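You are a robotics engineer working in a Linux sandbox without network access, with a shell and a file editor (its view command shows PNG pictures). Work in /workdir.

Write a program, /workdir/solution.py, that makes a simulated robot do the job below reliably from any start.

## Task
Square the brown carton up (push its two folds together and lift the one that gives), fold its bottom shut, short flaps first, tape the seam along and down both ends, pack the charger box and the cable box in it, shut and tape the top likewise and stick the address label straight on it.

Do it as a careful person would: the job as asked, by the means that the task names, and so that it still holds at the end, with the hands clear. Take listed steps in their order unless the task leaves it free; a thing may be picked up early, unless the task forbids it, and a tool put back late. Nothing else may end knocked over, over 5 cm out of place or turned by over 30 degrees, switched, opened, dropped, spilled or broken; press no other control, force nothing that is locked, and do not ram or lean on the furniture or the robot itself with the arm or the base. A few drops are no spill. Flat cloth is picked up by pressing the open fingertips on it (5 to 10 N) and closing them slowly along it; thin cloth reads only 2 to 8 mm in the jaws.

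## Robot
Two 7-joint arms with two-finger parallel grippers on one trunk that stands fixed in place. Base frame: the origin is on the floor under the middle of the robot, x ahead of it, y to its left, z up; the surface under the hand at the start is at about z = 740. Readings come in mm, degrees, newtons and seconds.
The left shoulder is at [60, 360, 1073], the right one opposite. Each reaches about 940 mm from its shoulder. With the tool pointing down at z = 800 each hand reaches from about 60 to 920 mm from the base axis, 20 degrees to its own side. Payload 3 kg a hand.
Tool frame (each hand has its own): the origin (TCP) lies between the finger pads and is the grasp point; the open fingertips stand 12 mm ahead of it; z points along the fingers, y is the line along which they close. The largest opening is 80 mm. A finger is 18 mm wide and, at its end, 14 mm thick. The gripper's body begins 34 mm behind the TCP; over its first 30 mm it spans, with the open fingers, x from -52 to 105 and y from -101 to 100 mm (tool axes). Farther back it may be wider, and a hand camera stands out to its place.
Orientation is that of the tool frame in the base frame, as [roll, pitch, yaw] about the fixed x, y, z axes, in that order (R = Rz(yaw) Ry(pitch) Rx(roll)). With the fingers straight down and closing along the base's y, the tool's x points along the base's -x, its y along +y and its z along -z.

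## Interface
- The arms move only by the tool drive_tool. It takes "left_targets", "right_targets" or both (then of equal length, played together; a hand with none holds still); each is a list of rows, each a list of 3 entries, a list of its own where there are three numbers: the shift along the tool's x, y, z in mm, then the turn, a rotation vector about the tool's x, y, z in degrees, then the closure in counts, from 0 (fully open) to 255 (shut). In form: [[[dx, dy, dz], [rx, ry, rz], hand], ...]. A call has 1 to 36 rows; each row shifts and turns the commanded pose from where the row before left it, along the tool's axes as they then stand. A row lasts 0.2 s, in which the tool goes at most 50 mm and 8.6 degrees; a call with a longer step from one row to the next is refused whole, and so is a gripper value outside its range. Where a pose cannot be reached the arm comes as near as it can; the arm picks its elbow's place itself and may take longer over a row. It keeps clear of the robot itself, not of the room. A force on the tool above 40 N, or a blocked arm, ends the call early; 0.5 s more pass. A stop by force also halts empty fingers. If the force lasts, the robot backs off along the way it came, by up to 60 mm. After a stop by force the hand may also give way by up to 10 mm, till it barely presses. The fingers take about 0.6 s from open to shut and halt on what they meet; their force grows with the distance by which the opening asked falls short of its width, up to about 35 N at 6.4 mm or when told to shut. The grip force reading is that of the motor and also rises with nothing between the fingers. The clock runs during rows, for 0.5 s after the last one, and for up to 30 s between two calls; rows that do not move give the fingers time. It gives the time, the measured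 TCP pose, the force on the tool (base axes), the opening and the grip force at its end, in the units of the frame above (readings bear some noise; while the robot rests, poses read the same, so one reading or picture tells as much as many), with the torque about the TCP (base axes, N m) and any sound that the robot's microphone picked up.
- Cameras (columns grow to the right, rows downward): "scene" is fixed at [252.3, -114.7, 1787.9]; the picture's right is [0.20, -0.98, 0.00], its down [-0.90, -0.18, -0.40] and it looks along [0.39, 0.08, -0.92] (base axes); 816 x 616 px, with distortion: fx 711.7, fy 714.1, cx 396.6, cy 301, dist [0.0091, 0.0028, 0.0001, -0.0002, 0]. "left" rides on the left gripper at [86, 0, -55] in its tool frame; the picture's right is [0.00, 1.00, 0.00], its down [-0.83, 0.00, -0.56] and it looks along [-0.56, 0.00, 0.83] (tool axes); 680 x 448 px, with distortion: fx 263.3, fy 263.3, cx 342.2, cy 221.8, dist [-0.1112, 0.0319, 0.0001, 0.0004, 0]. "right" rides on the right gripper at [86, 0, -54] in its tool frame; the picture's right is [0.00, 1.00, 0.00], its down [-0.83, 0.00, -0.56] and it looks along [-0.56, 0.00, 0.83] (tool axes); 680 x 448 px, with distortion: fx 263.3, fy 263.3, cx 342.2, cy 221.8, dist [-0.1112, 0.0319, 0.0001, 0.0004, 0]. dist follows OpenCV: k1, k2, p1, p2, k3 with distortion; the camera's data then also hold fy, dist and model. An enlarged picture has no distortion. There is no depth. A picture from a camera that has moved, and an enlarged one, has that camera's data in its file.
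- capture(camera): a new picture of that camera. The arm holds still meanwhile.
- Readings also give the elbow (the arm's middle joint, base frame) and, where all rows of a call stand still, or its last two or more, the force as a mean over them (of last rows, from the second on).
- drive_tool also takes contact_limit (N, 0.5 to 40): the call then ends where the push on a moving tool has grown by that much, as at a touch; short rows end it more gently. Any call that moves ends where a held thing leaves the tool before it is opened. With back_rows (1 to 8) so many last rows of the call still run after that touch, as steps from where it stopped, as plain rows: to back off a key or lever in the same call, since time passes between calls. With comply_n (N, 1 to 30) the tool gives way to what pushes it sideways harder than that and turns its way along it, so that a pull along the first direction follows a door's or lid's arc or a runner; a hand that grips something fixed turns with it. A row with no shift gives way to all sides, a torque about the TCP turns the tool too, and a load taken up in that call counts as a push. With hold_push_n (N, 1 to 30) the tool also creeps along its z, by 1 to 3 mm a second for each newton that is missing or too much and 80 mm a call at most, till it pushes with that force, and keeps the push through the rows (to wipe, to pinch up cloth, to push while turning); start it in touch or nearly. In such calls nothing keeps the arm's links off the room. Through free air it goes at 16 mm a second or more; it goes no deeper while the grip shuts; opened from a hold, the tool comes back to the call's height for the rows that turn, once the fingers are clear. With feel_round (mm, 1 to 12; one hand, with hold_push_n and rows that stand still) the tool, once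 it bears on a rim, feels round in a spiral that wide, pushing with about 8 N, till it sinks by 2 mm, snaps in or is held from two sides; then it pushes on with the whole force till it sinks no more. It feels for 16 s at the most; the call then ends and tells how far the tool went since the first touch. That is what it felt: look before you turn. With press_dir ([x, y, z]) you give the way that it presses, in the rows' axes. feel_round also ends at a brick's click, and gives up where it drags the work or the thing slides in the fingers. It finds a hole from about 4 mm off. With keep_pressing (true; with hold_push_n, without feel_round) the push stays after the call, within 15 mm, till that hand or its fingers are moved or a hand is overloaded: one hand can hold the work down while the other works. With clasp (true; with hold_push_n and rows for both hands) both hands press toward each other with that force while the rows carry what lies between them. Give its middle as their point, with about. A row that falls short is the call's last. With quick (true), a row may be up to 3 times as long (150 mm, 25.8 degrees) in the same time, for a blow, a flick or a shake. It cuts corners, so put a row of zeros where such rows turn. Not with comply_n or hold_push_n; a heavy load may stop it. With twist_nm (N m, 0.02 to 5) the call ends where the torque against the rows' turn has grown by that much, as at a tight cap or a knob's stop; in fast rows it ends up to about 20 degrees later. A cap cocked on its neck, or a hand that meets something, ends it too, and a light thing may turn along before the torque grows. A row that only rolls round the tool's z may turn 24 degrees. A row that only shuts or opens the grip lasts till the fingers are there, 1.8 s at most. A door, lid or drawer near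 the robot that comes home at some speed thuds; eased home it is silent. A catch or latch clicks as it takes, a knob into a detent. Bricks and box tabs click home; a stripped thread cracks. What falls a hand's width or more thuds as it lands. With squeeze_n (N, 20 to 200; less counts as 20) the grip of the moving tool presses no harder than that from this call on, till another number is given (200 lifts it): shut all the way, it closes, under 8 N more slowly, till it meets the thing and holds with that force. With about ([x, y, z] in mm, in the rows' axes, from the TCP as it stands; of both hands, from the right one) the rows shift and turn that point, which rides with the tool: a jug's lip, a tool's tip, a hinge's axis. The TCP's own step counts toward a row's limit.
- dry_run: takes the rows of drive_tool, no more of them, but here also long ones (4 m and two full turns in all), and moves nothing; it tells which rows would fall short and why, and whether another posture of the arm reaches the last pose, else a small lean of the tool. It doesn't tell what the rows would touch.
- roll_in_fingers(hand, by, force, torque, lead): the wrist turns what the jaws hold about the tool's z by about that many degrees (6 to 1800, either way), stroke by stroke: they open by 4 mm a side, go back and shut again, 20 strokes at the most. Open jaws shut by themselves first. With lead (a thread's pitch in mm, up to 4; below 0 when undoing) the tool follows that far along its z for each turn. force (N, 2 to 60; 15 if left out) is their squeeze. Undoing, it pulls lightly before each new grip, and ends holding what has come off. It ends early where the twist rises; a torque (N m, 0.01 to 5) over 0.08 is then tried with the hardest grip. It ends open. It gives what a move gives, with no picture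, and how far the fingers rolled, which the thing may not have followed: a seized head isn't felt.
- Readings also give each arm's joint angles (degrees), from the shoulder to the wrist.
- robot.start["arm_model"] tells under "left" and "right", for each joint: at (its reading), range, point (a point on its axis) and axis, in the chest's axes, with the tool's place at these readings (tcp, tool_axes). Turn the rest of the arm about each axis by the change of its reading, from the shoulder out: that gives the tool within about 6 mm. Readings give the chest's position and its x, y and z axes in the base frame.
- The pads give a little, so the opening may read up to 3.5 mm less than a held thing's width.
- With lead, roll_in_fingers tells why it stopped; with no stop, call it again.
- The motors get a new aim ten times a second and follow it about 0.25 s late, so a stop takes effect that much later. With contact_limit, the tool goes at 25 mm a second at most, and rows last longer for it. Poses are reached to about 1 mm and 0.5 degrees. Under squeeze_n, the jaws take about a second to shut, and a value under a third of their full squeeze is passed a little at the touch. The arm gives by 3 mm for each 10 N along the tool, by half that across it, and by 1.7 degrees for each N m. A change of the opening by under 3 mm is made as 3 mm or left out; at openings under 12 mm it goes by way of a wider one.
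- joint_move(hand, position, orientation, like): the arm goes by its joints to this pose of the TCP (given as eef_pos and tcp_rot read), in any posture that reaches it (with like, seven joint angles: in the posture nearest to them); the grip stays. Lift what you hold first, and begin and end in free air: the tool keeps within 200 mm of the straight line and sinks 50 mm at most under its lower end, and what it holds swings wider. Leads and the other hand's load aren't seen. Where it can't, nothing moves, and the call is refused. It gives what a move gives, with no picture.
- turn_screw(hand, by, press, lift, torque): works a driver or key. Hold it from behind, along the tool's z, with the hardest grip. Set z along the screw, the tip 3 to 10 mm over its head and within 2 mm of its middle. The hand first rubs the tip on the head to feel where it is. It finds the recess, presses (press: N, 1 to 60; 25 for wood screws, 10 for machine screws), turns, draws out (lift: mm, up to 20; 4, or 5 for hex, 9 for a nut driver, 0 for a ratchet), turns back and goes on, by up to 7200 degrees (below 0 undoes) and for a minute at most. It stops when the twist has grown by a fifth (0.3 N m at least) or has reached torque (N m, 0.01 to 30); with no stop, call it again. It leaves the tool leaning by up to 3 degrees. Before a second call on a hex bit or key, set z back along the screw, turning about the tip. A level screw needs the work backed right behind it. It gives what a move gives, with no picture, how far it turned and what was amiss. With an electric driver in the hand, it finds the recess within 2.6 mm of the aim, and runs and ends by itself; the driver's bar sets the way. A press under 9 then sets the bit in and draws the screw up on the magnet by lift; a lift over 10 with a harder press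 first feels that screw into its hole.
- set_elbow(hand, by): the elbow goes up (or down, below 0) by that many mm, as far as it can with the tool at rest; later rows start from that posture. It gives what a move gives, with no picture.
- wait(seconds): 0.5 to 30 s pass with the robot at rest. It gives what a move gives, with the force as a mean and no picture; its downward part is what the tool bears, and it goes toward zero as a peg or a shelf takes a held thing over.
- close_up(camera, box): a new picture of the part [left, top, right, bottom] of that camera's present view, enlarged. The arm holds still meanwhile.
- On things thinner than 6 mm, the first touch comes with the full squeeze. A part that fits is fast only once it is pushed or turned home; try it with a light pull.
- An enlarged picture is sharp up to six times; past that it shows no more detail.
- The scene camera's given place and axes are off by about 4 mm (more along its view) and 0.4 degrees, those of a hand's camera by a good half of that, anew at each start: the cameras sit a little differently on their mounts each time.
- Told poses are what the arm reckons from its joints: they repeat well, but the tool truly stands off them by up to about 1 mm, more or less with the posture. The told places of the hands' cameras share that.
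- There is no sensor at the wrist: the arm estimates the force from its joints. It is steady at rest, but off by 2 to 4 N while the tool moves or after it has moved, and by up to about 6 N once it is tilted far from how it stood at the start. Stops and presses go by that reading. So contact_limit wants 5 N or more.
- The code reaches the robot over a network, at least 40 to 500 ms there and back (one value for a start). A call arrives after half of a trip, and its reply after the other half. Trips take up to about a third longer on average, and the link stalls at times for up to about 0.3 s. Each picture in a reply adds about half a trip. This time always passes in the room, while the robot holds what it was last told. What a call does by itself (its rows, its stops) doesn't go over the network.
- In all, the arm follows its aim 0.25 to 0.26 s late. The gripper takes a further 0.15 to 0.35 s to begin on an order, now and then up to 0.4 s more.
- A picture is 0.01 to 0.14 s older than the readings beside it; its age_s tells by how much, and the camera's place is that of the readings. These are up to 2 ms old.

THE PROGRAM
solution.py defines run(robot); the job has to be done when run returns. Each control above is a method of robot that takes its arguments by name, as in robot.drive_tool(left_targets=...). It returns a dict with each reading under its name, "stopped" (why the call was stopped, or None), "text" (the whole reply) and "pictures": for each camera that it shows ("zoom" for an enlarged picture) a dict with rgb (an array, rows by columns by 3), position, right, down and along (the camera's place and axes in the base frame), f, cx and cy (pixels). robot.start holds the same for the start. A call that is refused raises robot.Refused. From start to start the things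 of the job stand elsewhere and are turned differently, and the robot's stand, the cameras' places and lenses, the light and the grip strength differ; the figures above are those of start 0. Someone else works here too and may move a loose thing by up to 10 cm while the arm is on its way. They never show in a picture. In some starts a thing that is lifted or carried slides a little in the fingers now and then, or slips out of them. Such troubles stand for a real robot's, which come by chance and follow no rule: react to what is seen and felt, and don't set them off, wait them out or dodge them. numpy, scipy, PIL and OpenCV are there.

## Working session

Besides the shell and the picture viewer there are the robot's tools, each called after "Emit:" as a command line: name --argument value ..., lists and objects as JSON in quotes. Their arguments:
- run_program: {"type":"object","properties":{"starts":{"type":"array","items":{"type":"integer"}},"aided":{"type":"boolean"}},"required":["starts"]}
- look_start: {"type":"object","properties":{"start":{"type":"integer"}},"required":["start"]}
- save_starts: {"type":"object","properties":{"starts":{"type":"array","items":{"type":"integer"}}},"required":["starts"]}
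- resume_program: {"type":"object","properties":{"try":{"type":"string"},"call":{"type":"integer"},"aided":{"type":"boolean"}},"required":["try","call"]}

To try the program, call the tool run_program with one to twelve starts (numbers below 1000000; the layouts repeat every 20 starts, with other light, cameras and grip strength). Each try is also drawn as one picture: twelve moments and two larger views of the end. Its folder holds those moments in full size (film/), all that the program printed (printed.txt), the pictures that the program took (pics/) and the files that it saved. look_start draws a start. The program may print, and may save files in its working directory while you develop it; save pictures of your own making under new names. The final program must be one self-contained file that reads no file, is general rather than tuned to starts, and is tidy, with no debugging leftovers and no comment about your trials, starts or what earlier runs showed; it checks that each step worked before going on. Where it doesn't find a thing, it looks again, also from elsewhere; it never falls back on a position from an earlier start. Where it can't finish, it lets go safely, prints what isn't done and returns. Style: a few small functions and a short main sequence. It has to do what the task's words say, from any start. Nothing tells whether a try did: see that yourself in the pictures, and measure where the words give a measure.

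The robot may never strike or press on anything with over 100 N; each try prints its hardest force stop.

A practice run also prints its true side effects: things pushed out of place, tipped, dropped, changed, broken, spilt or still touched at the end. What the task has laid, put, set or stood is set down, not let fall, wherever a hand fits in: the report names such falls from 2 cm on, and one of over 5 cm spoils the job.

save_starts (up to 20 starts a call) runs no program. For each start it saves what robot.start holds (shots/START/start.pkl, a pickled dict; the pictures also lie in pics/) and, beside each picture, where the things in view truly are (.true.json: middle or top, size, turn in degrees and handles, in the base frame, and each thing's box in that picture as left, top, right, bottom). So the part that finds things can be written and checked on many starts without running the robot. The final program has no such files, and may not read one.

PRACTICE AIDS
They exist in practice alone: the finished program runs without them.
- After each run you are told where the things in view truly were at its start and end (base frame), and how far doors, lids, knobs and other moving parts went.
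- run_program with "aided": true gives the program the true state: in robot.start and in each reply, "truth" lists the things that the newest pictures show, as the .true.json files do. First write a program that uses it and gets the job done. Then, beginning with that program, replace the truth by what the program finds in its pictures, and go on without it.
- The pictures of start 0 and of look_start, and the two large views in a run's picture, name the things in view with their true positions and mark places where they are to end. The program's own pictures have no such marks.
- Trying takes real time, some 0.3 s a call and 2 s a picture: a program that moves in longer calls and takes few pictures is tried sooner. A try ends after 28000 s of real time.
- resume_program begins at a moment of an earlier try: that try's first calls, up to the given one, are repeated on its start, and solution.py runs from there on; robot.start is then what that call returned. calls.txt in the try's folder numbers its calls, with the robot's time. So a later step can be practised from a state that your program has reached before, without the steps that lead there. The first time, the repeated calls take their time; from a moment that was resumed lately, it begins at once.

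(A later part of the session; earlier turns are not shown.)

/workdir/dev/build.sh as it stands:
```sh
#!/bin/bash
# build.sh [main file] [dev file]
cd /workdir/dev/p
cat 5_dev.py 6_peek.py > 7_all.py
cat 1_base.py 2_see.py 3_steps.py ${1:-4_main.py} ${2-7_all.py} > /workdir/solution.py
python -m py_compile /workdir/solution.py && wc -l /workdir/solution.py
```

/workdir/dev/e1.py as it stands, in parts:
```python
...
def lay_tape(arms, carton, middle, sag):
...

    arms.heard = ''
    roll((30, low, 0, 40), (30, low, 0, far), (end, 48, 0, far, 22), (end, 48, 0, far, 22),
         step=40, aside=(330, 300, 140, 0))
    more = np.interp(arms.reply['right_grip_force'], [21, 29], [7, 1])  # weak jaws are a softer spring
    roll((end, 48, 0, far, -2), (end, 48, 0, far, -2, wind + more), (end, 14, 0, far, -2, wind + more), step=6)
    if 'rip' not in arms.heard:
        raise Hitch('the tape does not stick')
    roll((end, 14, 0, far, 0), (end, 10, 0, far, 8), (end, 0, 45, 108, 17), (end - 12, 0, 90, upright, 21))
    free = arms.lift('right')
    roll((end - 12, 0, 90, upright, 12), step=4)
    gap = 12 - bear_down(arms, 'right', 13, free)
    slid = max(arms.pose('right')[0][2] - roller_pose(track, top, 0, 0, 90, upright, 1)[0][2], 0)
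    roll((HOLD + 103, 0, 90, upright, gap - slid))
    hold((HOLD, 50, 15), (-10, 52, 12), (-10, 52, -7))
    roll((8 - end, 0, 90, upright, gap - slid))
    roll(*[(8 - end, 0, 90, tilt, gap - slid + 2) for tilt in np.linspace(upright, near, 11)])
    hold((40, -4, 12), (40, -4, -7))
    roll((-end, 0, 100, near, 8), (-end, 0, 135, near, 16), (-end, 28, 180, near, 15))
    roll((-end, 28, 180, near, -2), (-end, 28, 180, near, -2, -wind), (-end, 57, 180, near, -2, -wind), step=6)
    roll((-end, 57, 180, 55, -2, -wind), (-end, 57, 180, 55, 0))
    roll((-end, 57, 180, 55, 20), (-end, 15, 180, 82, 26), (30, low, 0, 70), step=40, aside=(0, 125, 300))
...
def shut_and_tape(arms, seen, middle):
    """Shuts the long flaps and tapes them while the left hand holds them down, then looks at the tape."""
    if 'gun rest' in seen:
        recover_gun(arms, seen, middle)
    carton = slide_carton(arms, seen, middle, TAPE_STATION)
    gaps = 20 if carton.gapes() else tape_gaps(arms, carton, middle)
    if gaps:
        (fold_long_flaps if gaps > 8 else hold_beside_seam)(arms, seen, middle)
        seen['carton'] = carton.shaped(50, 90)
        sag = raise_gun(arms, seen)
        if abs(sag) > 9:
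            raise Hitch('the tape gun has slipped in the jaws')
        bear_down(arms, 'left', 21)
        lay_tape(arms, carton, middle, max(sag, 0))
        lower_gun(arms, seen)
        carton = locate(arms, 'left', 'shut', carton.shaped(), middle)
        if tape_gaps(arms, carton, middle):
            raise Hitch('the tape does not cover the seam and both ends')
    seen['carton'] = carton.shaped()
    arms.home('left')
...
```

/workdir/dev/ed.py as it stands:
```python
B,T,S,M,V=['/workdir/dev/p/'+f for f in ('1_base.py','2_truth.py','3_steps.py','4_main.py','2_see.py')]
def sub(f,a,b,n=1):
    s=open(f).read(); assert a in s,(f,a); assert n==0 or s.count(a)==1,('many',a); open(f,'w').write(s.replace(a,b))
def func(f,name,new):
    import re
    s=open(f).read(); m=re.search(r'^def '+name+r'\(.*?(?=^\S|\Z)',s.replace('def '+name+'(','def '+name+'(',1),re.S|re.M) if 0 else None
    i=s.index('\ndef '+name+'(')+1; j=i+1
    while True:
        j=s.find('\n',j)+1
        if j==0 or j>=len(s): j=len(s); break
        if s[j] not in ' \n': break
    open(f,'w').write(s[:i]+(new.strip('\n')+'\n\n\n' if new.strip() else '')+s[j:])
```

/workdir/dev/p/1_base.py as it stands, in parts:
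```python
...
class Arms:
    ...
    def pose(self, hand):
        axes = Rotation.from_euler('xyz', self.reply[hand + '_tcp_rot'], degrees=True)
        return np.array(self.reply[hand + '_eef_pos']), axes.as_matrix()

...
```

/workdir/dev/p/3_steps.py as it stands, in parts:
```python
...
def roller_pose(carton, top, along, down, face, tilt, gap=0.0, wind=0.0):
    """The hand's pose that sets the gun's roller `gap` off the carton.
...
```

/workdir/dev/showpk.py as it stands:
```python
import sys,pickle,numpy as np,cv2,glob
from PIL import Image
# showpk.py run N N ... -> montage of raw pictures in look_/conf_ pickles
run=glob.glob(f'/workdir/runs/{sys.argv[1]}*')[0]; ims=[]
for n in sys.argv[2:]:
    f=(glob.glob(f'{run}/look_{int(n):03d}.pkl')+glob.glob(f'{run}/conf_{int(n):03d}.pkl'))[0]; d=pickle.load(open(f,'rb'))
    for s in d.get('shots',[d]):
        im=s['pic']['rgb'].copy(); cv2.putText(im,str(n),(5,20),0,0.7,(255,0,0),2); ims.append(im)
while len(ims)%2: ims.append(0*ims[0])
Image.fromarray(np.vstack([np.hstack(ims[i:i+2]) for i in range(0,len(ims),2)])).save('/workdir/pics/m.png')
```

```bash
cd /workdir/dev; python showpk.py 065_start219 361 363 365 374; sed -n '/== 18/,/gaps -> 12/p' ../runs/065_start219/log.txt | sed -E 's/ q\[[^]]*\]//g' | grep -A22 "  sag" | cut -c1-190
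```

```text
  sag -> -0.82
  bear left -> 0.0
#333 t715 lay_tape:1143 L[466,-27,858] F[2,-1,19] T[0.3,0.3,0.1] o0.0 g29 R[758,-60,955] F[3,1,-7] T[0.6,0.2,0.5] o21.8 g27
#334 t719 lay_tape:1146 L[466,-27,858] F[-1,-1,19] T[0.3,0.2,0.2] o0.0 g28 R[741,-60,991] F[10,1,-8] T[0.9,-0.7,0.3] o25.0 g36 heard: rip, rip
#335 t723 lay_tape:1149 L[466,-27,858] F[0,-1,19] T[0.3,0.2,0.2] o0.0 g28 R[652,-47,1060] F[3,0,-7] T[0.7,0.3,0.5] o21.8 g27
#336 t725 lay_tape:1151 L[466,-27,858] F[0,-1,19] T[0.3,0.2,0.2] o0.0 g28 R[654,-47,1047] F[6,0,-7] T[0.6,-0.1,0.6] o21.8 g28
#337 t726 bear_down:694 R[653,-47,1044] F[6,-1,-7] T[0.6,-0.4,0.4] o21.8 g27
#338 t727 bear_down:694 R[653,-47,1040] F[6,-1,-6] T[0.6,-0.3,0.5] o21.8 g28
#339 t729 bear_down:694 R[653,-47,1039] F[6,0,-4] T[0.5,-0.2,0.6] o21.8 g28
#340 t730 bear_down:694 R[654,-47,1037] F[8,0,-1] T[0.5,-0.2,0.5] o21.8 g28
#341 t731 bear_down:694 R[654,-47,1037] F[8,0,2] T[0.5,-0.2,0.6] o21.8 g28
#342 t732 bear_down:694 R[654,-47,1037] F[8,0,4] T[0.5,-0.2,0.6] o21.8 g28
  bear right -> 15.96
#343 t734 lay_tape:1153 L[466,-27,858] F[0,-1,18] T[0.3,0.2,0.2] o0.0 g28 R[614,-43,1038] F[13,0,3] T[0.8,-1.2,0.6] o25.4 g36
#344 t738 lay_tape:1154 L[517,24,862] F[-3,-7,23] T[1.9,0.0,-0.2] o0.0 g27 R[610,-42,1032] F[6,0,-7] T[0.6,-0.1,0.4] o21.8 g28
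  bear left -> 0.0
#345 t742 lay_tape:1155 L[516,24,861] F[-5,-4,19] T[2.0,-0.2,-0.3] o0.0 g28 R[470,-22,1041] F[4,0,13] T[0.4,-1.4,0.1] o34.7 g36
#346 t747 lay_tape:1156 L[517,24,861] F[-4,-4,20] T[1.8,-0.2,-0.2] o0.0 g28 R[291,-1,980] F[4,0,-2] T[0.6,-0.5,0.3] o21.8 g27 heard: snap
#347 t750 lay_tape:1157 L[559,-36,866] F[-5,-1,29] T[2.7,-0.4,-0.5] o0.0 g28 R[290,-1,979] F[2,0,-4] T[0.5,-0.1,0.2] o21.8 g28
  bear left -> 0.0
#348 t752 lay_tape:1158 L[560,-37,865] F[-1,-4,26] T[2.4,-0.2,-0.6] o0.0 g28 R[263,5,954] F[0,3,4] T[0.4,-0.9,0.4] o23.8 g34
#349 t755 lay_tape:1159 L[560,-37,865] F[0,-3,26] T[2.4,-0.2,-0.6] o0.0 g28 R[274,3,924] F[-1,2,4] T[0.2,-1.0,0.2] o23.8 g34
#350 t758 lay_tape:1160 L[560,-37,865] F[0,-3,25] T[2.4,-0.1,-0.7] o0.0 g28 R[334,-6,974] F[4,-6,26] T[-1.9,-4.2,-0.6] o26.5 g35
```

View /workdir/pics/m.png

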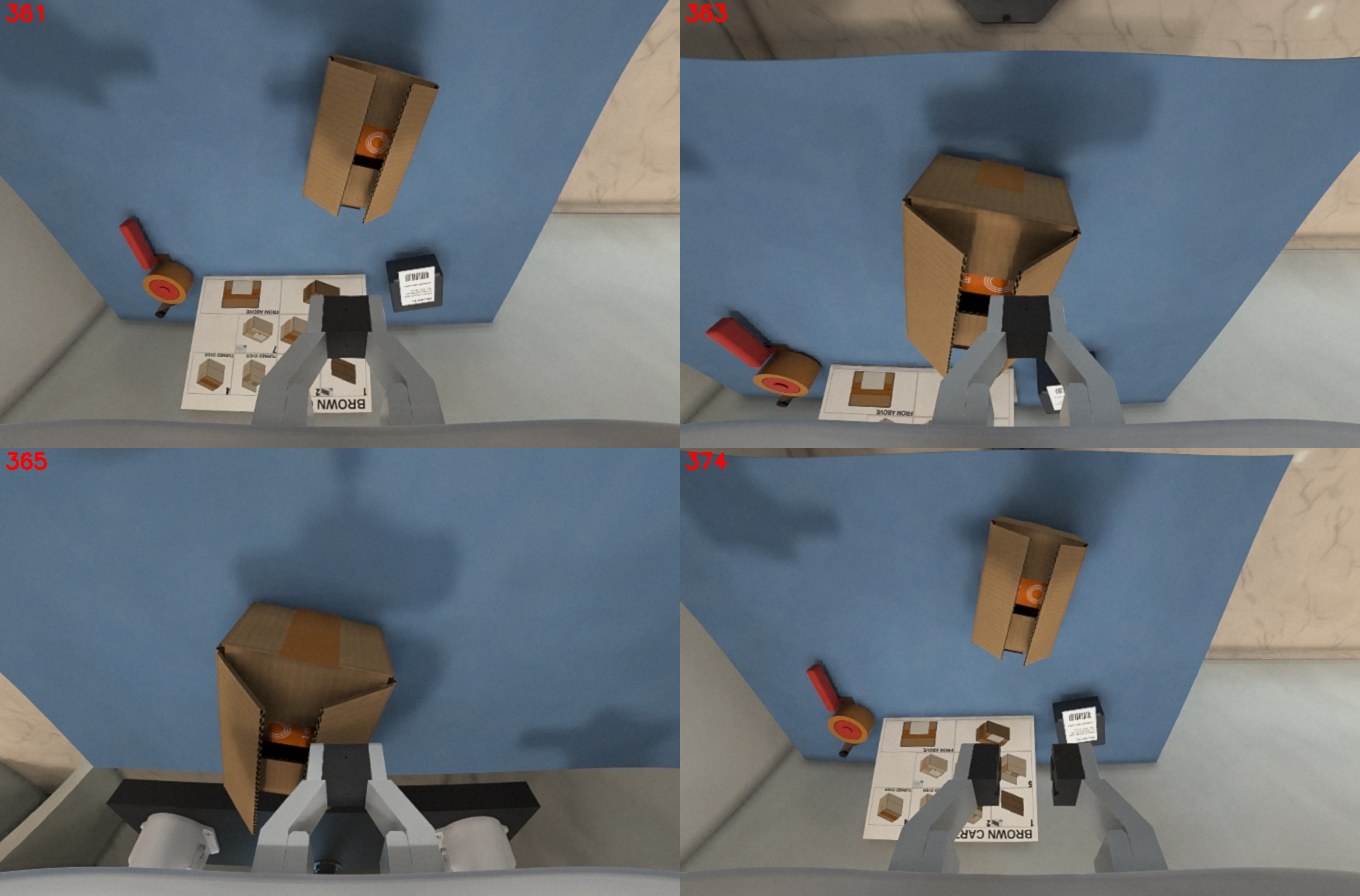

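```bash
cd /workdir/dev; python - <<'E'
from ed import *
sub(S,"gaps > 8","gaps > 6")
sub(S,"(end - 12, 0, 90, upright, 21)","(end - 15, 0, 90, upright, 21)")
sub(S,"(end - 12, 0, 90, upright, 12)","(end - 15, 0, 90, upright, 12)")
sub(S,"    slid = max(arms.pose('right')[0][2] - roller_pose(track, top, 0, 0, 90, upright, 1)[0][2], 0)\n","    slid = max(arms.pose('right')[0][2] - roller_pose(track, top, 0, 0, 90, upright, 1)[0][2], 0)\n")
E
./build.sh
```

```text
1392 /workdir/solution.py
```

Emit:
run_program --starts '[231,215,221,220,222,223,225,226,227,228]'

```text
start 231: the program ran to its end; ended at 913 s after 390 calls; force stops 6, the hardest at 50 N; side effects: pc charger on the floor; cable box was let fall 3 cm into its place; picture: runs/067_start231/film.png
truly, at the start (base frame, mm): brown carton middle [664.0, -197.0, 742.0], turned -103.0 degrees; charger box middle [524.0, 29.0, 758.0], turned -130.0 degrees; brown carton inside top [621.0, -187.0, 813.0], turned -103.0 degrees; cable box middle [668.0, -18.0, 753.0], turned 81.0 degrees; address label middle [700.0, 161.0, 815.0], turned -116.0 degrees; brown carton back bottom flap middle [548.0, -313.0, 751.0], turned to 0.0 degrees (shut 90.0, open 0.0); brown carton back wall middle [632.0, -333.0, 751.0], turned to 178.0 degrees (shut 90.0, open 0.0); brown carton right bottom flap middle [545.0, -344.0, 744.0], turned to -0.0 degrees (shut 90.0, open 0.0); brown carton right wall middle [625.0, -363.0, 744.0], turned to 2.0 degrees (shut 90.0, open 0.0); brown carton front bottom flap middle [580.0, -177.0, 742.0], turned to 0.0 degrees (shut 90.0, open 0.0); brown carton left bottom flap middle [591.0, -149.0, 748.0], turned to 0.0 degrees (shut 90.0, open 0.0);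 brown carton left wall middle [671.0, -168.0, 748.0], turned to 2.0 degrees (shut 90.0, open 0.0); brown carton back top flap middle [716.0, -353.0, 751.0], turned to 0.0 degrees (shut 90.0, open 0.0); brown carton right top flap middle [705.0, -382.0, 744.0], turned to -0.0 degrees (shut 90.0, open 0.0); brown carton front top flap middle [748.0, -217.0, 742.0], turned to 0.0 degrees (shut 90.0, open 0.0); label feeder middle [723.0, 149.0, 777.0], turned -116.0 degrees
truly, at the end (base frame, mm): brown carton middle [607.0, 240.0, 52.0], turned 98.0 degrees; brown carton inside top [678.0, 250.0, 8.0], turned 98.0 degrees; address label middle [700.0, 161.0, 815.0], turned -116.0 degrees
truly, parts that move: brown carton back bottom flap turns from 90 (shut) to 0 (open) degrees: 0 at the start, -63.6 to 90.9 on the way, 90 at the end; brown carton back wall turns from 90 (shut) to 0 (open) degrees: 178 at the start, 45 to 178 on the way, 90.8 at the end; brown carton right bottom flap turns from 90 (shut) to 0 (open) degrees: -0 at the start, -0 to 157.8 on the way, 89.8 at the end; brown carton right wall turns from 90 (shut) to 0 (open) degrees: 2 at the start, 2 to 135 on the way, 89.2 at the end; brown carton front bottom flap turns from 90 (shut) to 0 (open) degrees: 0 at the start, -57.2 to 90.8 on the way, 90.1 at the end; brown carton left bottom flap turns from 90 (shut) to 0 (open) degrees: 0 at the start, 0 to 153 on the way, 89.8 at the end; brown carton left wall turns from 90 (shut) to 0 (open) degrees: 2 at the start, 2 to 135 on the way, 89.2 at the end; brown carton back top flap turns from 90 (shut) to 0 (open) degrees: 0 at the start, -49 to 1.6 on the way, -48.8 at the end
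pack_box: stopped in row 4 (left hand): the held thing left the tool; the commanded pose is now the measured one
fold_short_flaps: stopped in row 17 (right hand): the force on the tool passed its limit at 44 N (the readings are from after the stop); the commanded pose is now the measured one
fold_short_flaps: stopped in row 16 (right hand): the force on the tool passed its limit at 48 N (the readings are from after the stop); the commanded pose is now the measured one
fold_short_flaps: stopped in row 17 (right hand): the force on the tool passed its limit at 50 N (the readings are from after the stop); the commanded pose is now the measured one
fold_short_flaps: stopped in row 17 (right hand): the force on the tool passed its limit at 45 N (the readings are from after the stop); the commanded pose is now the measured one
fold_short_flaps: stopped in row 17 (right hand): the force on the tool passed its limit at 48 N (the readings are from after the stop); the commanded pose is now the measured one
fold_short_flaps: stopped in row 18 (right hand): the force on the tool passed its limit at 46 N (the readings are from after the stop); the commanded pose is now the measured one
GAVE UP folding the short top flaps

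start 215: the program ran to its end; ended at 1033 s after 420 calls; force stops 0; side effects: none; picture: runs/067_start215/film.png
truly, at the start (base frame, mm): brown carton middle [688.0, -231.0, 742.0], turned -118.0 degrees; charger box middle [636.0, -27.0, 758.0], turned 107.0 degrees; brown carton inside top [649.0, -210.0, 813.0], turned -118.0 degrees; cable box middle [625.0, 156.0, 753.0], turned 114.0 degrees; address label middle [748.0, 156.0, 815.0], turned -74.0 degrees; brown carton back bottom flap middle [546.0, -313.0, 751.0], turned to 0.0 degrees (shut 90.0, open 0.0); brown carton right bottom flap middle [535.0, -342.0, 744.0], turned to -0.0 degrees (shut 90.0, open 0.0); brown carton front bottom flap middle [612.0, -190.0, 742.0], turned to 0.0 degrees (shut 90.0, open 0.0); brown carton left bottom flap middle [629.0, -165.0, 748.0], turned to 0.0 degrees (shut 90.0, open 0.0); brown carton back wall middle [622.0, -354.0, 751.0], turned to 178.0 degrees (shut 90.0, open 0.0); brown carton right wall middle [607.0, -381.0, 744.0], turned to 2.0 degrees (shut 90.0, open 0.0); brown carton left wall middle [702.0, -204.0, 748.0], turned to 2.0 degrees (shut 90.0, open 0.0); label feeder middle [773.0, 163.0, 777.0], turned -74.0 degrees; brown carton back top flap middle [698.0, -395.0, 751.0], turned to 0.0 degrees (shut 90.0, open 0.0); brown carton right top flap middle [680.0, -420.0, 744.0], turned to -0.0 degrees (shut 90.0, open 0.0); brown carton front top flap middle [764.0, -272.0, 742.0], turned to 0.0 degrees (shut 90.0, open 0.0)
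truly, at the end (base frame, mm): brown carton middle [494.0, -60.0, 792.0], turned -3.0 degrees; address label middle [505.0, -111.0, 845.0], turned -93.0 degrees; brown carton back top flap middle [493.0, -168.0, 843.0], turned to 90.2 degrees (shut 90.0, open 0.0); brown carton back wall middle [491.0, -204.0, 792.0], turned to 92.1 degrees (shut 90.0, open 0.0); brown carton left top flap middle [427.0, -127.0, 839.0], turned to 89.9 degrees (shut 90.0, open 0.0); brown carton right top flap middle [559.0, -137.0, 839.0], turned to 89.9 degrees (shut 90.0, open 0.0); brown carton front top flap middle [492.0, -95.0, 843.0], turned to 90.3 degrees (shut 90.0, open 0.0); brown carton left wall middle [391.0, -126.0, 792.0], turned to 87.9 degrees (shut 90.0, open 0.0); brown carton back bottom flap middle [493.0, -168.0, 742.0], turned to 90.0 degrees (shut 90.0, open 0.0); brown carton right wall middle [594.0, -137.0, 792.0], turned to 87.9 degrees (shut 90.0, open 0.0)
truly, parts that move: brown carton back bottom flap turns from 90 (shut) to 0 (open) degrees: 0 at the start, -62.2 to 90.5 on the way, 90 at the end; brown carton right bottom flap turns from 90 (shut) to 0 (open) degrees: -0 at the start, -0 to 157.9 on the way, 89.7 at the end; brown carton front bottom flap turns from 90 (shut) to 0 (open) degrees: 0 at the start, -63.7 to 90.4 on the way, 90 at the end; brown carton left bottom flap turns from 90 (shut) to 0 (open) degrees: 0 at the start, 0 to 153.4 on the way, 89.7 at the end; brown carton back wall turns from 90 (shut) to 0 (open) degrees: 178 at the start, 45 to 178 on the way, 92.1 at the end; brown carton right wall turns from 90 (shut) to 0 (open) degrees: 2 at the start, 2 to 135 on the way, 87.9 at the end; brown carton left wall turns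 from 90 (shut) to 0 (open) degrees: 2 at the start, 2 to 135 on the way, 87.9 at the end; brown carton back top flap turns from 90 (shut) to 0 (open) degrees: 0 at the start, -53.9 to 90.5 on the way, 90.2 at the end
park_box: stopped in row 1 (left hand): the held thing left the tool; the commanded pose is now the measured one
park_box: stopped in row 4 (left hand): the held thing left the tool; the commanded pose is now the measured one
DONE

start 221: the program ran to its end; ended at 999 s after 420 calls; force stops 0; side effects: none; picture: runs/067_start221/film.png
truly, at the start (base frame, mm): brown carton middle [629.0, -120.0, 742.0], turned -107.0 degrees; charger box middle [653.0, 102.0, 758.0], turned -41.0 degrees; brown carton inside top [586.0, -107.0, 813.0], turned -107.0 degrees; cable box middle [709.0, 241.0, 753.0], turned -124.0 degrees; address label middle [876.0, 153.0, 815.0], turned -79.0 degrees; brown carton back bottom flap middle [506.0, -229.0, 751.0], turned to 0.0 degrees (shut 90.0, open 0.0); brown carton back wall middle [589.0, -254.0, 751.0], turned to 178.0 degrees (shut 90.0, open 0.0); brown carton right bottom flap middle [501.0, -259.0, 744.0], turned to -0.0 degrees (shut 90.0, open 0.0); brown carton right wall middle [580.0, -283.0, 744.0], turned to 2.0 degrees (shut 90.0, open 0.0); brown carton back top flap middle [671.0, -279.0, 751.0], turned to 0.0 degrees (shut 90.0, open 0.0); brown carton right top flap middle [659.0, -307.0, 744.0], turned to -0.0 degrees (shut 90.0, open 0.0); brown carton front bottom flap middle [546.0, -95.0, 742.0], turned to 0.0 degrees (shut 90.0, open 0.0); brown carton left bottom flap middle [558.0, -68.0, 748.0], turned to 0.0 degrees (shut 90.0, open 0.0); brown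 carton left wall middle [637.0, -91.0, 748.0], turned to 2.0 degrees (shut 90.0, open 0.0); brown carton front top flap middle [711.0, -145.0, 742.0], turned to 0.0 degrees (shut 90.0, open 0.0); brown carton left top flap middle [716.0, -115.0, 748.0], turned to 0.0 degrees (shut 90.0, open 0.0)
truly, at the end (base frame, mm): brown carton middle [495.0, -58.0, 792.0], turned -5.0 degrees; address label middle [501.0, -110.0, 845.0], turned -95.0 degrees; brown carton back top flap middle [489.0, -166.0, 843.0], turned to 90.3 degrees (shut 90.0, open 0.0); brown carton back wall middle [486.0, -201.0, 792.0], turned to 91.4 degrees (shut 90.0, open 0.0); brown carton left top flap middle [424.0, -123.0, 839.0], turned to 90.0 degrees (shut 90.0, open 0.0); brown carton right top flap middle [556.0, -136.0, 839.0], turned to 90.0 degrees (shut 90.0, open 0.0); brown carton front top flap middle [492.0, -93.0, 843.0], turned to 90.3 degrees (shut 90.0, open 0.0); brown carton left wall middle [389.0, -121.0, 792.0], turned to 88.6 degrees (shut 90.0, open 0.0); brown carton right wall middle [592.0, -138.0, 792.0], turned to 88.6 degrees (shut 90.0, open 0.0); red tape gun middle [660.0, -479.0, 769.0], turned 9.0 degrees
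truly, parts that move: brown carton back bottom flap turns from 90 (shut) to 0 (open) degrees: 0 at the start, -59.5 to 90.5 on the way, 90 at the end; brown carton back wall turns from 90 (shut) to 0 (open) degrees: 178 at the start, 45 to 178 on the way, 91.4 at the end; brown carton right bottom flap turns from 90 (shut) to 0 (open) degrees: -0 at the start, -0 to 155.9 on the way, 89.7 at the end; brown carton right wall turns from 90 (shut) to 0 (open) degrees: 2 at the start, 2 to 135 on the way, 88.6 at the end; brown carton back top flap turns from 90 (shut) to 0 (open) degrees: 0 at the start, -56.2 to 90.5 on the way, 90.3 at the end; brown carton right top flap turns from 90 (shut) to 0 (open) degrees: -0 at the start, -25.2 to 152.2 on the way, 90 at the end; brown carton front bottom flap turns from 90 (shut) to 0 (open) degrees: 0 at the start, -62.7 to 90.4 on the way, 90 at the end; brown carton left bottom flap turns from 90 (shut) to 0 (open) degrees: 0 at the start, 0 to 153.1 on the way, 89.7 at the end
pack_box: the "cable" thing is no longer where it was
DONE

start 220: the program ran to its end; ended at 949 s after 416 calls; force stops 0; side effects: none; picture: runs/067_start220/film.png
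truly, at the start (base frame, mm): charger box middle [569.0, 279.0, 758.0], turned 1.0 degrees; brown carton inside top [663.0, 0.0, 813.0], turned -174.0 degrees; cable box middle [619.0, 156.0, 753.0], turned -54.0 degrees; address label middle [745.0, 169.0, 815.0], turned -89.0 degrees; brown carton back top flap middle [537.0, -145.0, 751.0], turned to 0.0 degrees (shut 90.0, open 0.0); brown carton right top flap middle [507.0, -144.0, 744.0], turned to -0.0 degrees (shut 90.0, open 0.0); brown carton back wall middle [528.0, -59.0, 751.0], turned to 178.0 degrees (shut 90.0, open 0.0); brown carton right wall middle [498.0, -62.0, 744.0], turned to 2.0 degrees (shut 90.0, open 0.0); brown carton front top flap middle [676.0, -131.0, 742.0], turned to 0.0 degrees (shut 90.0, open 0.0); red tape gun middle [570.0, -416.0, 769.0], turned 28.0 degrees; brown carton left top flap middle [706.0, -124.0, 748.0], turned to 0.0 degrees (shut 90.0, open 0.0); brown carton back bottom flap middle [520.0, 27.0, 751.0], turned to 0.0 degrees (shut 90.0, open 0.0); brown carton right bottom flap middle [490.0, 20.0, 744.0], turned to -0.0 degrees (shut 90.0, open 0.0); brown carton left wall middle [697.0, -42.0, 748.0], turned to 2.0 degrees (shut 90.0, open 0.0); label feeder middle [771.0, 170.0, 777.0], turned -89.0 degrees; brown carton front bottom flap middle [659.0, 41.0, 742.0], turned to 0.0 degrees (shut 90.0, open 0.0)
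truly, at the end (base frame, mm): brown carton middle [491.0, -55.0, 792.0], turned -2.0 degrees; address label middle [500.0, -106.0, 845.0], turned -92.0 degrees; brown carton back top flap middle [489.0, -163.0, 843.0], turned to 90.3 degrees (shut 90.0, open 0.0); brown carton back wall middle [487.0, -198.0, 792.0], turned to 90.7 degrees (shut 90.0, open 0.0); brown carton left top flap middle [423.0, -124.0, 839.0], turned to 90.3 degrees (shut 90.0, open 0.0); red tape gun middle [581.0, -406.0, 769.0], turned 30.0 degrees; brown carton right top flap middle [555.0, -129.0, 839.0], turned to 90.0 degrees (shut 90.0, open 0.0); brown carton front top flap middle [490.0, -90.0, 843.0], turned to 90.3 degrees (shut 90.0, open 0.0); brown carton left wall middle [387.0, -123.0, 792.0], turned to 89.3 degrees (shut 90.0, open 0.0); brown carton right wall middle [591.0, -130.0, 792.0], turned to 89.3 degrees (shut 90.0, open 0.0)
truly, parts that move: brown carton back top flap turns from 90 (shut) to 0 (open) degrees: 0 at the start, -54.3 to 90.6 on the way, 90.3 at the end; brown carton right top flap turns from 90 (shut) to 0 (open) degrees: -0 at the start, -24.8 to 150.1 on the way, 90 at the end; brown carton back wall turns from 90 (shut) to 0 (open) degrees: 178 at the start, 45 to 178 on the way, 90.7 at the end; brown carton right wall turns from 90 (shut) to 0 (open) degrees: 2 at the start, 2 to 135 on the way, 89.3 at the end; brown carton front top flap turns from 90 (shut) to 0 (open) degrees: 0 at the start, -56.9 to 90.5 on the way, 90.3 at the end; brown carton left top flap turns from 90 (shut) to 0 (open) degrees: 0 at the start, -25.9 to 158.2 on the way, 90.3 at the end; brown carton back bottom flap turns from 90 (shut) to 0 (open) degrees: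 0 at the start, -61.6 to 90.9 on the way, 90 at the end; brown carton right bottom flap turns from 90 (shut) to 0 (open) degrees: -0 at the start, -0 to 159.8 on the way, 91.1 at the end
DONE

start 222: the program ran to its end; ended at 1120 s after 408 calls; force stops 0; side effects: none; picture: runs/067_start222/film.png
truly, at the start (base frame, mm): brown carton middle [507.0, -219.0, 742.0], turned -149.0 degrees; charger box middle [693.0, -116.0, 758.0], turned -159.0 degrees; brown carton inside top [484.0, -181.0, 813.0], turned -149.0 degrees; cable box middle [649.0, 62.0, 753.0], turned 147.0 degrees; address label middle [775.0, 77.0, 815.0], turned -97.0 degrees; brown carton back top flap middle [432.0, -366.0, 751.0], turned to 0.0 degrees (shut 90.0, open 0.0); brown carton front top flap middle [552.0, -293.0, 742.0], turned to 0.0 degrees (shut 90.0, open 0.0); brown carton left top flap middle [576.0, -274.0, 748.0], turned to 0.0 degrees (shut 90.0, open 0.0); brown carton left bottom flap middle [490.0, -133.0, 748.0], turned to 0.0 degrees (shut 90.0, open 0.0); brown carton back wall middle [388.0, -292.0, 751.0], turned to 178.0 degrees (shut 90.0, open 0.0); brown carton front bottom flap middle [462.0, -146.0, 742.0], turned to 0.0 degrees (shut 90.0, open 0.0); brown carton left wall middle [533.0, -204.0, 748.0], turned to 2.0 degrees (shut 90.0, open 0.0); brown carton back bottom flap middle [343.0, -218.0, 751.0], turned to 0.0 degrees (shut 90.0, open 0.0); label feeder middle [801.0, 74.0, 777.0], turned -97.0 degrees; red tape gun middle [667.0, -616.0, 769.0], turned 21.0 degrees
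truly, at the end (base frame, mm): brown carton middle [489.0, -57.0, 792.0], turned -2.0 degrees; address label middle [499.0, -107.0, 845.0], turned -91.0 degrees; brown carton back top flap middle [489.0, -165.0, 843.0], turned to 90.3 degrees (shut 90.0, open 0.0); brown carton back wall middle [488.0, -201.0, 792.0], turned to 91.8 degrees (shut 90.0, open 0.0); brown carton left top flap middle [422.0, -126.0, 839.0], turned to 90.0 degrees (shut 90.0, open 0.0); brown carton right top flap middle [555.0, -132.0, 839.0], turned to 90.0 degrees (shut 90.0, open 0.0); brown carton front top flap middle [488.0, -93.0, 843.0], turned to 90.3 degrees (shut 90.0, open 0.0); brown carton left wall middle [387.0, -125.0, 792.0], turned to 88.2 degrees (shut 90.0, open 0.0); brown carton right wall middle [590.0, -132.0, 792.0], turned to 88.2 degrees (shut 90.0, open 0.0)
truly, parts that move: brown carton back top flap turns from 90 (shut) to 0 (open) degrees: 0 at the start, -55.2 to 90.6 on the way, 90.3 at the end; brown carton front top flap turns from 90 (shut) to 0 (open) degrees: 0 at the start, -60.1 to 90.5 on the way, 90.3 at the end; brown carton left top flap turns from 90 (shut) to 0 (open) degrees: 0 at the start, -25.2 to 156.5 on the way, 90 at the end; brown carton left bottom flap turns from 90 (shut) to 0 (open) degrees: 0 at the start, 0 to 157.5 on the way, 89.7 at the end; brown carton back wall turns from 90 (shut) to 0 (open) degrees: 178 at the start, 45 to 178 on the way, 91.8 at the end; brown carton front bottom flap turns from 90 (shut) to 0 (open) degrees: 0 at the start, -63.3 to 90.5 on the way, 90 at the end; brown carton left wall turns from 90 (shut) to 0 (open) degrees: 2 at the start, 2 to 135 on the way, 88.2 at the end; brown carton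 back bottom flap turns from 90 (shut) to 0 (open) degrees: 0 at the start, -61.5 to 90.6 on the way, 90 at the end
DONE

start 223: the program ran to its end; ended at 245 s after 134 calls; force stops 0; side effects: none; picture: runs/067_start223/film.png
truly, at the start (base frame, mm): brown carton middle [657.0, -208.0, 742.0], turned -108.0 degrees; charger box middle [616.0, 23.0, 758.0], turned 47.0 degrees; brown carton inside top [615.0, -194.0, 813.0], turned -108.0 degrees; cable box middle [456.0, 166.0, 753.0], turned 154.0 degrees; address label middle [795.0, 63.0, 815.0], turned -104.0 degrees; brown carton back bottom flap middle [531.0, -314.0, 751.0], turned to 0.0 degrees (shut 90.0, open 0.0); brown carton right bottom flap middle [525.0, -344.0, 744.0], turned to -0.0 degrees (shut 90.0, open 0.0); brown carton back wall middle [613.0, -341.0, 751.0], turned to 178.0 degrees (shut 90.0, open 0.0); brown carton right wall middle [603.0, -370.0, 744.0], turned to 2.0 degrees (shut 90.0, open 0.0); brown carton front bottom flap middle [575.0, -181.0, 742.0], turned to 0.0 degrees (shut 90.0, open 0.0); brown carton back top flap middle [695.0, -368.0, 751.0], turned to 0.0 degrees (shut 90.0, open 0.0); brown carton left bottom flap middle [588.0, -154.0, 748.0], turned to 0.0 degrees (shut 90.0, open 0.0); brown carton right top flap middle [682.0, -396.0, 744.0], turned to -0.0 degrees (shut 90.0, open 0.0); brown carton left wall middle [666.0, -180.0, 748.0], turned to 2.0 degrees (shut 90.0, open 0.0); brown carton front top flap middle [739.0, -235.0, 742.0], turned to 0.0 degrees (shut 90.0, open 0.0); brown carton left top flap middle [745.0, -206.0, 748.0], turned to 0.0 degrees (shut 90.0, open 0.0)
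truly, at the end (base frame, mm): brown carton middle [657.0, -208.0, 742.0], turned -108.0 degrees; charger box middle [605.0, 14.0, 758.0], turned 45.0 degrees; brown carton inside top [615.0, -194.0, 813.0], turned -108.0 degrees; cable box middle [460.0, 165.0, 753.0], turned 154.0 degrees; address label middle [795.0, 63.0, 815.0], turned -104.0 degrees; brown carton back bottom flap middle [531.0, -314.0, 751.0], turned to 0.0 degrees (shut 90.0, open 0.0); brown carton right bottom flap middle [525.0, -344.0, 744.0], turned to -0.0 degrees (shut 90.0, open 0.0); brown carton right wall middle [603.0, -370.0, 744.0], turned to 2.0 degrees (shut 90.0, open 0.0); brown carton back wall middle [613.0, -341.0, 751.0], turned to 178.0 degrees (shut 90.0, open 0.0)
truly, parts that move: brown carton back bottom flap turns from 90 (shut) to 0 (open) degrees: 0 at the start, 0 to 0 on the way, 0 at the end; brown carton right bottom flap turns from 90 (shut) to 0 (open) degrees: -0 at the start, -0 to -0 on the way, -0 at the end; brown carton back wall turns from 90 (shut) to 0 (open) degrees: 178 at the start, 178 to 178 on the way, 178 at the end; brown carton right wall turns from 90 (shut) to 0 (open) degrees: 2 at the start, 2 to 2 on the way, 2 at the end; brown carton front bottom flap turns from 90 (shut) to 0 (open) degrees: 0 at the start, 0 to 0 on the way, 0 at the end; brown carton back top flap turns from 90 (shut) to 0 (open) degrees: 0 at the start, 0 to 0 on the way, 0 at the end; brown carton left bottom flap turns from 90 (shut) to 0 (open) degrees: 0 at the start, 0 to 0 on the way, 0 at the end; brown carton right top flap turns from 90 (shut) to 0 (open) degrees: -0 at the start, -0 to -0 on the way, -0 at the end
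park_box: something is in the way of the box
park_box: something is in the way of the box
park_box: something is in the way of the box
park_box: something is in the way of the box
park_box: something is in the way of the box
park_box: something is in the way of the box
GAVE UP moving one box out of the way

start 225: the program ran to its end; ended at 603 s after 245 calls; force stops 0; side effects: none; picture: runs/067_start225/film.png
truly, at the start (base frame, mm): brown carton middle [612.0, -93.0, 742.0], turned -103.0 degrees; charger box middle [717.0, 146.0, 758.0], turned 157.0 degrees; brown carton inside top [568.0, -83.0, 813.0], turned -103.0 degrees; cable box middle [605.0, 235.0, 753.0], turned -81.0 degrees; address label middle [857.0, 233.0, 815.0], turned -69.0 degrees; brown carton back wall middle [580.0, -229.0, 751.0], turned to 178.0 degrees (shut 90.0, open 0.0); brown carton back top flap middle [664.0, -248.0, 751.0], turned to 0.0 degrees (shut 90.0, open 0.0); brown carton right wall middle [573.0, -259.0, 744.0], turned to 2.0 degrees (shut 90.0, open 0.0); brown carton right top flap middle [654.0, -277.0, 744.0], turned to -0.0 degrees (shut 90.0, open 0.0); brown carton back bottom flap middle [496.0, -210.0, 751.0], turned to 0.0 degrees (shut 90.0, open 0.0); brown carton right bottom flap middle [493.0, -240.0, 744.0], turned to -0.0 degrees (shut 90.0, open 0.0); red tape gun middle [686.0, -416.0, 769.0], turned 21.0 degrees; label feeder middle [881.0, 242.0, 777.0], turned -69.0 degrees; brown carton front top flap middle [696.0, -112.0, 742.0], turned to 0.0 degrees (shut 90.0, open 0.0); brown carton left wall middle [619.0, -63.0, 748.0], turned to 2.0 degrees (shut 90.0, open 0.0); brown carton left top flap middle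 [699.0, -82.0, 748.0], turned to 0.0 degrees (shut 90.0, open 0.0)
truly, at the end (base frame, mm): brown carton middle [538.0, 39.0, 861.0], turned 171.0 degrees; charger box middle [549.0, 245.0, 758.0], turned 90.0 degrees; brown carton inside top [527.0, -32.0, 906.0], turned 171.0 degrees; cable box middle [424.0, 246.0, 753.0], turned -90.0 degrees; address label middle [857.0, 233.0, 815.0], turned -69.0 degrees; brown carton back bottom flap middle [517.0, -75.0, 934.0], turned to 52.6 degrees (shut 90.0, open 0.0); brown carton front bottom flap middle [534.0, 13.0, 936.0], turned to 47.4 degrees (shut 90.0, open 0.0); brown carton back wall middle [512.0, -103.0, 861.0], turned to 91.4 degrees (shut 90.0, open 0.0); brown carton right bottom flap middle [460.0, -22.0, 908.0], turned to 90.1 degrees (shut 90.0, open 0.0); brown carton left bottom flap middle [591.0, -41.0, 909.0], turned to 89.0 degrees (shut 90.0, open 0.0); brown carton right wall middle [425.0, -16.0, 861.0], turned to 88.6 degrees (shut 90.0, open 0.0)
truly, parts that move: brown carton back wall turns from 90 (shut) to 0 (open) degrees: 178 at the start, 45 to 178 on the way, 91.4 at the end; brown carton back top flap turns from 90 (shut) to 0 (open) degrees: 0 at the start, -0.3 to 1.4 on the way, 0.7 at the end; brown carton right wall turns from 90 (shut) to 0 (open) degrees: 2 at the start, 2 to 135 on the way, 88.6 at the end; brown carton right top flap turns from 90 (shut) to 0 (open) degrees: -0 at the start, -0 to -0 on the way, -0 at the end; brown carton back bottom flap turns from 90 (shut) to 0 (open) degrees: 0 at the start, -59.7 to 90.8 on the way, 52.6 at the end; brown carton right bottom flap turns from 90 (shut) to 0 (open) degrees: -0 at the start, -0 to 157.6 on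 the way, 90.1 at the end; brown carton front top flap turns from 90 (shut) to 0 (open) degrees: 0 at the start, 0 to 1.5 on the way, 1.4 at the end; brown carton left wall turns from 90 (shut) to 0 (open) degrees: 2 at the start, 2 to 135 on the way, 88.6 at the end
park_box: stopped in row 4 (left hand): the held thing left the tool; the commanded pose is now the measured one
shut_and_tape: stopped in row 7 (right hand): the held thing left the tool; the commanded pose is now the measured one
shut_and_tape: the tape gun is not in the jaws
shut_and_tape: the tape gun is not in the jaws
shut_and_tape: the tape gun is not in the jaws
shut_and_tape: the tape gun is not in the jaws
shut_and_tape: the tape gun is not in the jaws
GAVE UP shutting and taping the bottom

start 226: the program ran to its end; ended at 1085 s after 424 calls; force stops 0; side effects: none; picture: runs/067_start226/film.png
truly, at the start (base frame, mm): brown carton middle [508.0, -193.0, 742.0], turned 154.0 degrees; charger box middle [702.0, -45.0, 758.0], turned 81.0 degrees; brown carton inside top [528.0, -153.0, 813.0], turned 154.0 degrees; cable box middle [649.0, 147.0, 753.0], turned -76.0 degrees; address label middle [798.0, 145.0, 815.0], turned -70.0 degrees; brown carton back bottom flap middle [420.0, -55.0, 751.0], turned to 0.0 degrees (shut 90.0, open 0.0); brown carton left top flap middle [500.0, -281.0, 748.0], turned to 0.0 degrees (shut 90.0, open 0.0); brown carton front top flap middle [471.0, -271.0, 742.0], turned to 0.0 degrees (shut 90.0, open 0.0); brown carton left wall middle [536.0, -206.0, 748.0], turned to 2.0 degrees (shut 90.0, open 0.0); brown carton back top flap middle [345.0, -211.0, 751.0], turned to 0.0 degrees (shut 90.0, open 0.0); brown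 carton front bottom flap middle [546.0, -115.0, 742.0], turned to 0.0 degrees (shut 90.0, open 0.0); brown carton back wall middle [382.0, -133.0, 751.0], turned to 178.0 degrees (shut 90.0, open 0.0); brown carton left bottom flap middle [571.0, -132.0, 748.0], turned to 0.0 degrees (shut 90.0, open 0.0); label feeder middle [823.0, 154.0, 777.0], turned -70.0 degrees; red tape gun middle [634.0, -572.0, 769.0], turned 10.0 degrees
truly, at the end (base frame, mm): brown carton middle [492.0, -59.0, 792.0], turned -2.0 degrees; address label middle [499.0, -110.0, 845.0], turned -91.0 degrees; brown carton back top flap middle [492.0, -167.0, 843.0], turned to 90.2 degrees (shut 90.0, open 0.0); brown carton back wall middle [491.0, -202.0, 792.0], turned to 91.6 degrees (shut 90.0, open 0.0); brown carton left top flap middle [425.0, -127.0, 839.0], turned to 90.0 degrees (shut 90.0, open 0.0); brown carton right top flap middle [557.0, -133.0, 839.0], turned to 90.0 degrees (shut 90.0, open 0.0); brown carton front top flap middle [490.0, -94.0, 843.0], turned to 90.3 degrees (shut 90.0, open 0.0); brown carton left wall middle [389.0, -127.0, 792.0], turned to 88.4 degrees (shut 90.0, open 0.0); brown carton right wall middle [593.0, -134.0, 792.0], turned to 88.4 degrees (shut 90.0, open 0.0)
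truly, parts that move: brown carton back bottom flap turns from 90 (shut) to 0 (open) degrees: 0 at the start, -57.5 to 90.7 on the way, 90 at the end; brown carton left top flap turns from 90 (shut) to 0 (open) degrees: 0 at the start, -25.1 to 154.5 on the way, 90 at the end; brown carton front top flap turns from 90 (shut) to 0 (open) degrees: 0 at the start, -60.9 to 90.4 on the way, 90.3 at the end; brown carton left wall turns from 90 (shut) to 0 (open) degrees: 2 at the start, 2 to 135 on the way, 88.4 at the end; brown carton back top flap turns from 90 (shut) to 0 (open) degrees: 0 at the start, -51.7 to 90.5 on the way, 90.2 at the end; brown carton front bottom flap turns from 90 (shut) to 0 (open) degrees: 0 at the start, -63.1 to 90.5 on the way, 90 at the end; brown carton back wall turns from 90 (shut) to 0 (open) degrees: 178 at the start, 45 to 178 on the way, 91.6 at the end; brown carton left bottom flap turns from 90 (shut) to 0 (open) degrees: 0 at the start, 0 to 154.9 on the way, 89.7 at the end
DONE

start 227: the program ran to its end; ended at 947 s after 404 calls; force stops 0; side effects: none; picture: runs/067_start227/film.png
truly, at the start (base frame, mm): brown carton middle [620.0, -263.0, 742.0], turned -101.0 degrees; charger box middle [544.0, -63.0, 758.0], turned 44.0 degrees; brown carton inside top [576.0, -255.0, 813.0], turned -101.0 degrees; cable box middle [656.0, 88.0, 753.0], turned 119.0 degrees; address label middle [804.0, 49.0, 815.0], turned -93.0 degrees; brown carton back bottom flap middle [508.0, -383.0, 751.0], turned to 0.0 degrees (shut 90.0, open 0.0); brown carton back wall middle [592.0, -400.0, 751.0], turned to 178.0 degrees (shut 90.0, open 0.0); brown carton right bottom flap middle [506.0,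 -414.0, 744.0], turned to -0.0 degrees (shut 90.0, open 0.0); brown carton right wall middle [587.0, -430.0, 744.0], turned to 2.0 degrees (shut 90.0, open 0.0); brown carton front bottom flap middle [535.0, -246.0, 742.0], turned to 0.0 degrees (shut 90.0, open 0.0); brown carton left bottom flap middle [545.0, -218.0, 748.0], turned to 0.0 degrees (shut 90.0, open 0.0); brown carton left wall middle [626.0, -234.0, 748.0], turned to 2.0 degrees (shut 90.0, open 0.0); brown carton back top flap middle [677.0, -417.0, 751.0], turned to 0.0 degrees (shut 90.0, open 0.0); brown carton right top flap middle [667.0, -446.0, 744.0], turned to -0.0 degrees (shut 90.0, open 0.0); brown carton front top flap middle [705.0, -280.0, 742.0], turned to 0.0 degrees (shut 90.0, open 0.0); brown carton left top flap middle [707.0, -250.0, 748.0], turned to 0.0 degrees (shut 90.0, open 0.0)
truly, at the end (base frame, mm): brown carton middle [490.0, -56.0, 792.0], turned -2.0 degrees; address label middle [500.0, -107.0, 845.0], turned -92.0 degrees; brown carton back top flap middle [489.0, -164.0, 843.0], turned to 90.3 degrees (shut 90.0, open 0.0); brown carton back wall middle [487.0, -200.0, 792.0], turned to 91.1 degrees (shut 90.0, open 0.0); brown carton left top flap middle [422.0, -125.0, 839.0], turned to 90.0 degrees (shut 90.0, open 0.0); brown carton right top flap middle [555.0, -131.0, 839.0], turned to 90.0 degrees (shut 90.0, open 0.0); brown carton front top flap middle [489.0, -92.0, 843.0], turned to 90.3 degrees (shut 90.0, open 0.0); brown carton left wall middle [387.0, -124.0, 792.0], turned to 88.9 degrees (shut 90.0, open 0.0); brown carton right wall middle [590.0, -132.0, 792.0], turned to 88.9 degrees (shut 90.0, open 0.0)
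truly, parts that move: brown carton back bottom flap turns from 90 (shut) to 0 (open) degrees: 0 at the start, -60.6 to 90.9 on the way, 90 at the end; brown carton back wall turns from 90 (shut) to 0 (open) degrees: 178 at the start, 45 to 178 on the way, 91.1 at the end; brown carton right bottom flap turns from 90 (shut) to 0 (open) degrees: -0 at the start, -0 to 160.3 on the way, 89.7 at the end; brown carton right wall turns from 90 (shut) to 0 (open) degrees: 2 at the start, 2 to 135 on the way, 88.9 at the end; brown carton front bottom flap turns from 90 (shut) to 0 (open) degrees: 0 at the start, -62.4 to 90.7 on the way, 90 at the end; brown carton left bottom flap turns from 90 (shut) to 0 (open) degrees: 0 at the start, 0 to 151.4 on the way, 89.7 at the end; brown carton left wall turns from 90 (shut) to 0 (open) degrees: 2 at the start, 2 to 135 on the way, 88.9 at the end; brown carton back top flap turns from 90 (shut) to 0 (open) degrees: 0 at the start, -52.4 to 90.6 on the way, 90.3 at the end
DONE

start 228: the program ran to its end; ended at 918 s after 412 calls; force stops 0; side effects: none; picture: runs/067_start228/film.png
truly, at the start (base frame, mm): brown carton middle [704.0, -132.0, 742.0], turned -79.0 degrees; charger box middle [671.0, 39.0, 758.0], turned -14.0 degrees; brown carton inside top [660.0, -141.0, 813.0], turned -79.0 degrees; cable box middle [580.0, 174.0, 753.0], turned 94.0 degrees; address label middle [802.0, 161.0, 815.0], turned -90.0 degrees; brown carton back bottom flap middle [647.0, -286.0, 751.0], turned to 0.0 degrees (shut 90.0, open 0.0); label feeder middle [828.0, 161.0, 777.0], turned -90.0 degrees; red tape gun middle [639.0, -507.0, 769.0], turned 30.0 degrees; brown carton back wall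 middle [731.0, -269.0, 751.0], turned to 178.0 degrees (shut 90.0, open 0.0); brown carton front bottom flap middle [619.0, -149.0, 742.0], turned to 0.0 degrees (shut 90.0, open 0.0); brown carton left bottom flap middle [617.0, -119.0, 748.0], turned to 0.0 degrees (shut 90.0, open 0.0); brown carton back top flap middle [816.0, -252.0, 751.0], turned to 0.0 degrees (shut 90.0, open 0.0); brown carton left wall middle [698.0, -102.0, 748.0], turned to 2.0 degrees (shut 90.0, open 0.0); brown carton left top flap middle [778.0, -86.0, 748.0], turned to 0.0 degrees (shut 90.0, open 0.0); brown carton front top flap middle [788.0, -115.0, 742.0], turned to 0.0 degrees (shut 90.0, open 0.0)
truly, at the end (base frame, mm): brown carton middle [493.0, -60.0, 792.0], turned -2.0 degrees; address label middle [508.0, -109.0, 845.0], turned -91.0 degrees; brown carton back top flap middle [494.0, -168.0, 843.0], turned to 90.2 degrees (shut 90.0, open 0.0); brown carton left top flap middle [427.0, -128.0, 839.0], turned to 90.0 degrees (shut 90.0, open 0.0); brown carton back wall middle [492.0, -203.0, 792.0], turned to 91.7 degrees (shut 90.0, open 0.0); brown carton right top flap middle [559.0, -134.0, 839.0], turned to 90.0 degrees (shut 90.0, open 0.0); brown carton front top flap middle [492.0, -95.0, 843.0], turned to 90.3 degrees (shut 90.0, open 0.0); brown carton left wall middle [391.0, -128.0, 792.0], turned to 88.3 degrees (shut 90.0, open 0.0); brown carton right wall middle [595.0, -135.0, 792.0], turned to 88.3 degrees (shut 90.0, open 0.0); red tape gun middle [659.0, -492.0, 769.0], turned 32.0 degrees
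truly, parts that move: brown carton back bottom flap turns from 90 (shut) to 0 (open) degrees: 0 at the start, -61.9 to 90.5 on the way, 90 at the end; brown carton back wall turns from 90 (shut) to 0 (open) degrees: 178 at the start, 45 to 178 on the way, 91.7 at the end; brown carton front bottom flap turns from 90 (shut) to 0 (open) degrees: 0 at the start, -65.6 to 90.4 on the way, 90 at the end; brown carton left bottom flap turns from 90 (shut) to 0 (open) degrees: 0 at the start, 0 to 157 on the way, 89.7 at the end; brown carton back top flap turns from 90 (shut) to 0 (open) degrees: 0 at the start, -53.7 to 90.6 on the way, 90.2 at the end; brown carton left wall turns from 90 (shut) to 0 (open) degrees: 2 at the start, 2 to 135 on the way, 88.3 at the end; brown carton left top flap turns from 90 (shut) to 0 (open) degrees: 0 at the start, -24.7 to 157.1 on the way, 90 at the end; brown carton front top flap turns from 90 (shut) to 0 (open) degrees: 0 at the start, -62.8 to 90.5 on the way, 90.3 at the end
DONE
```

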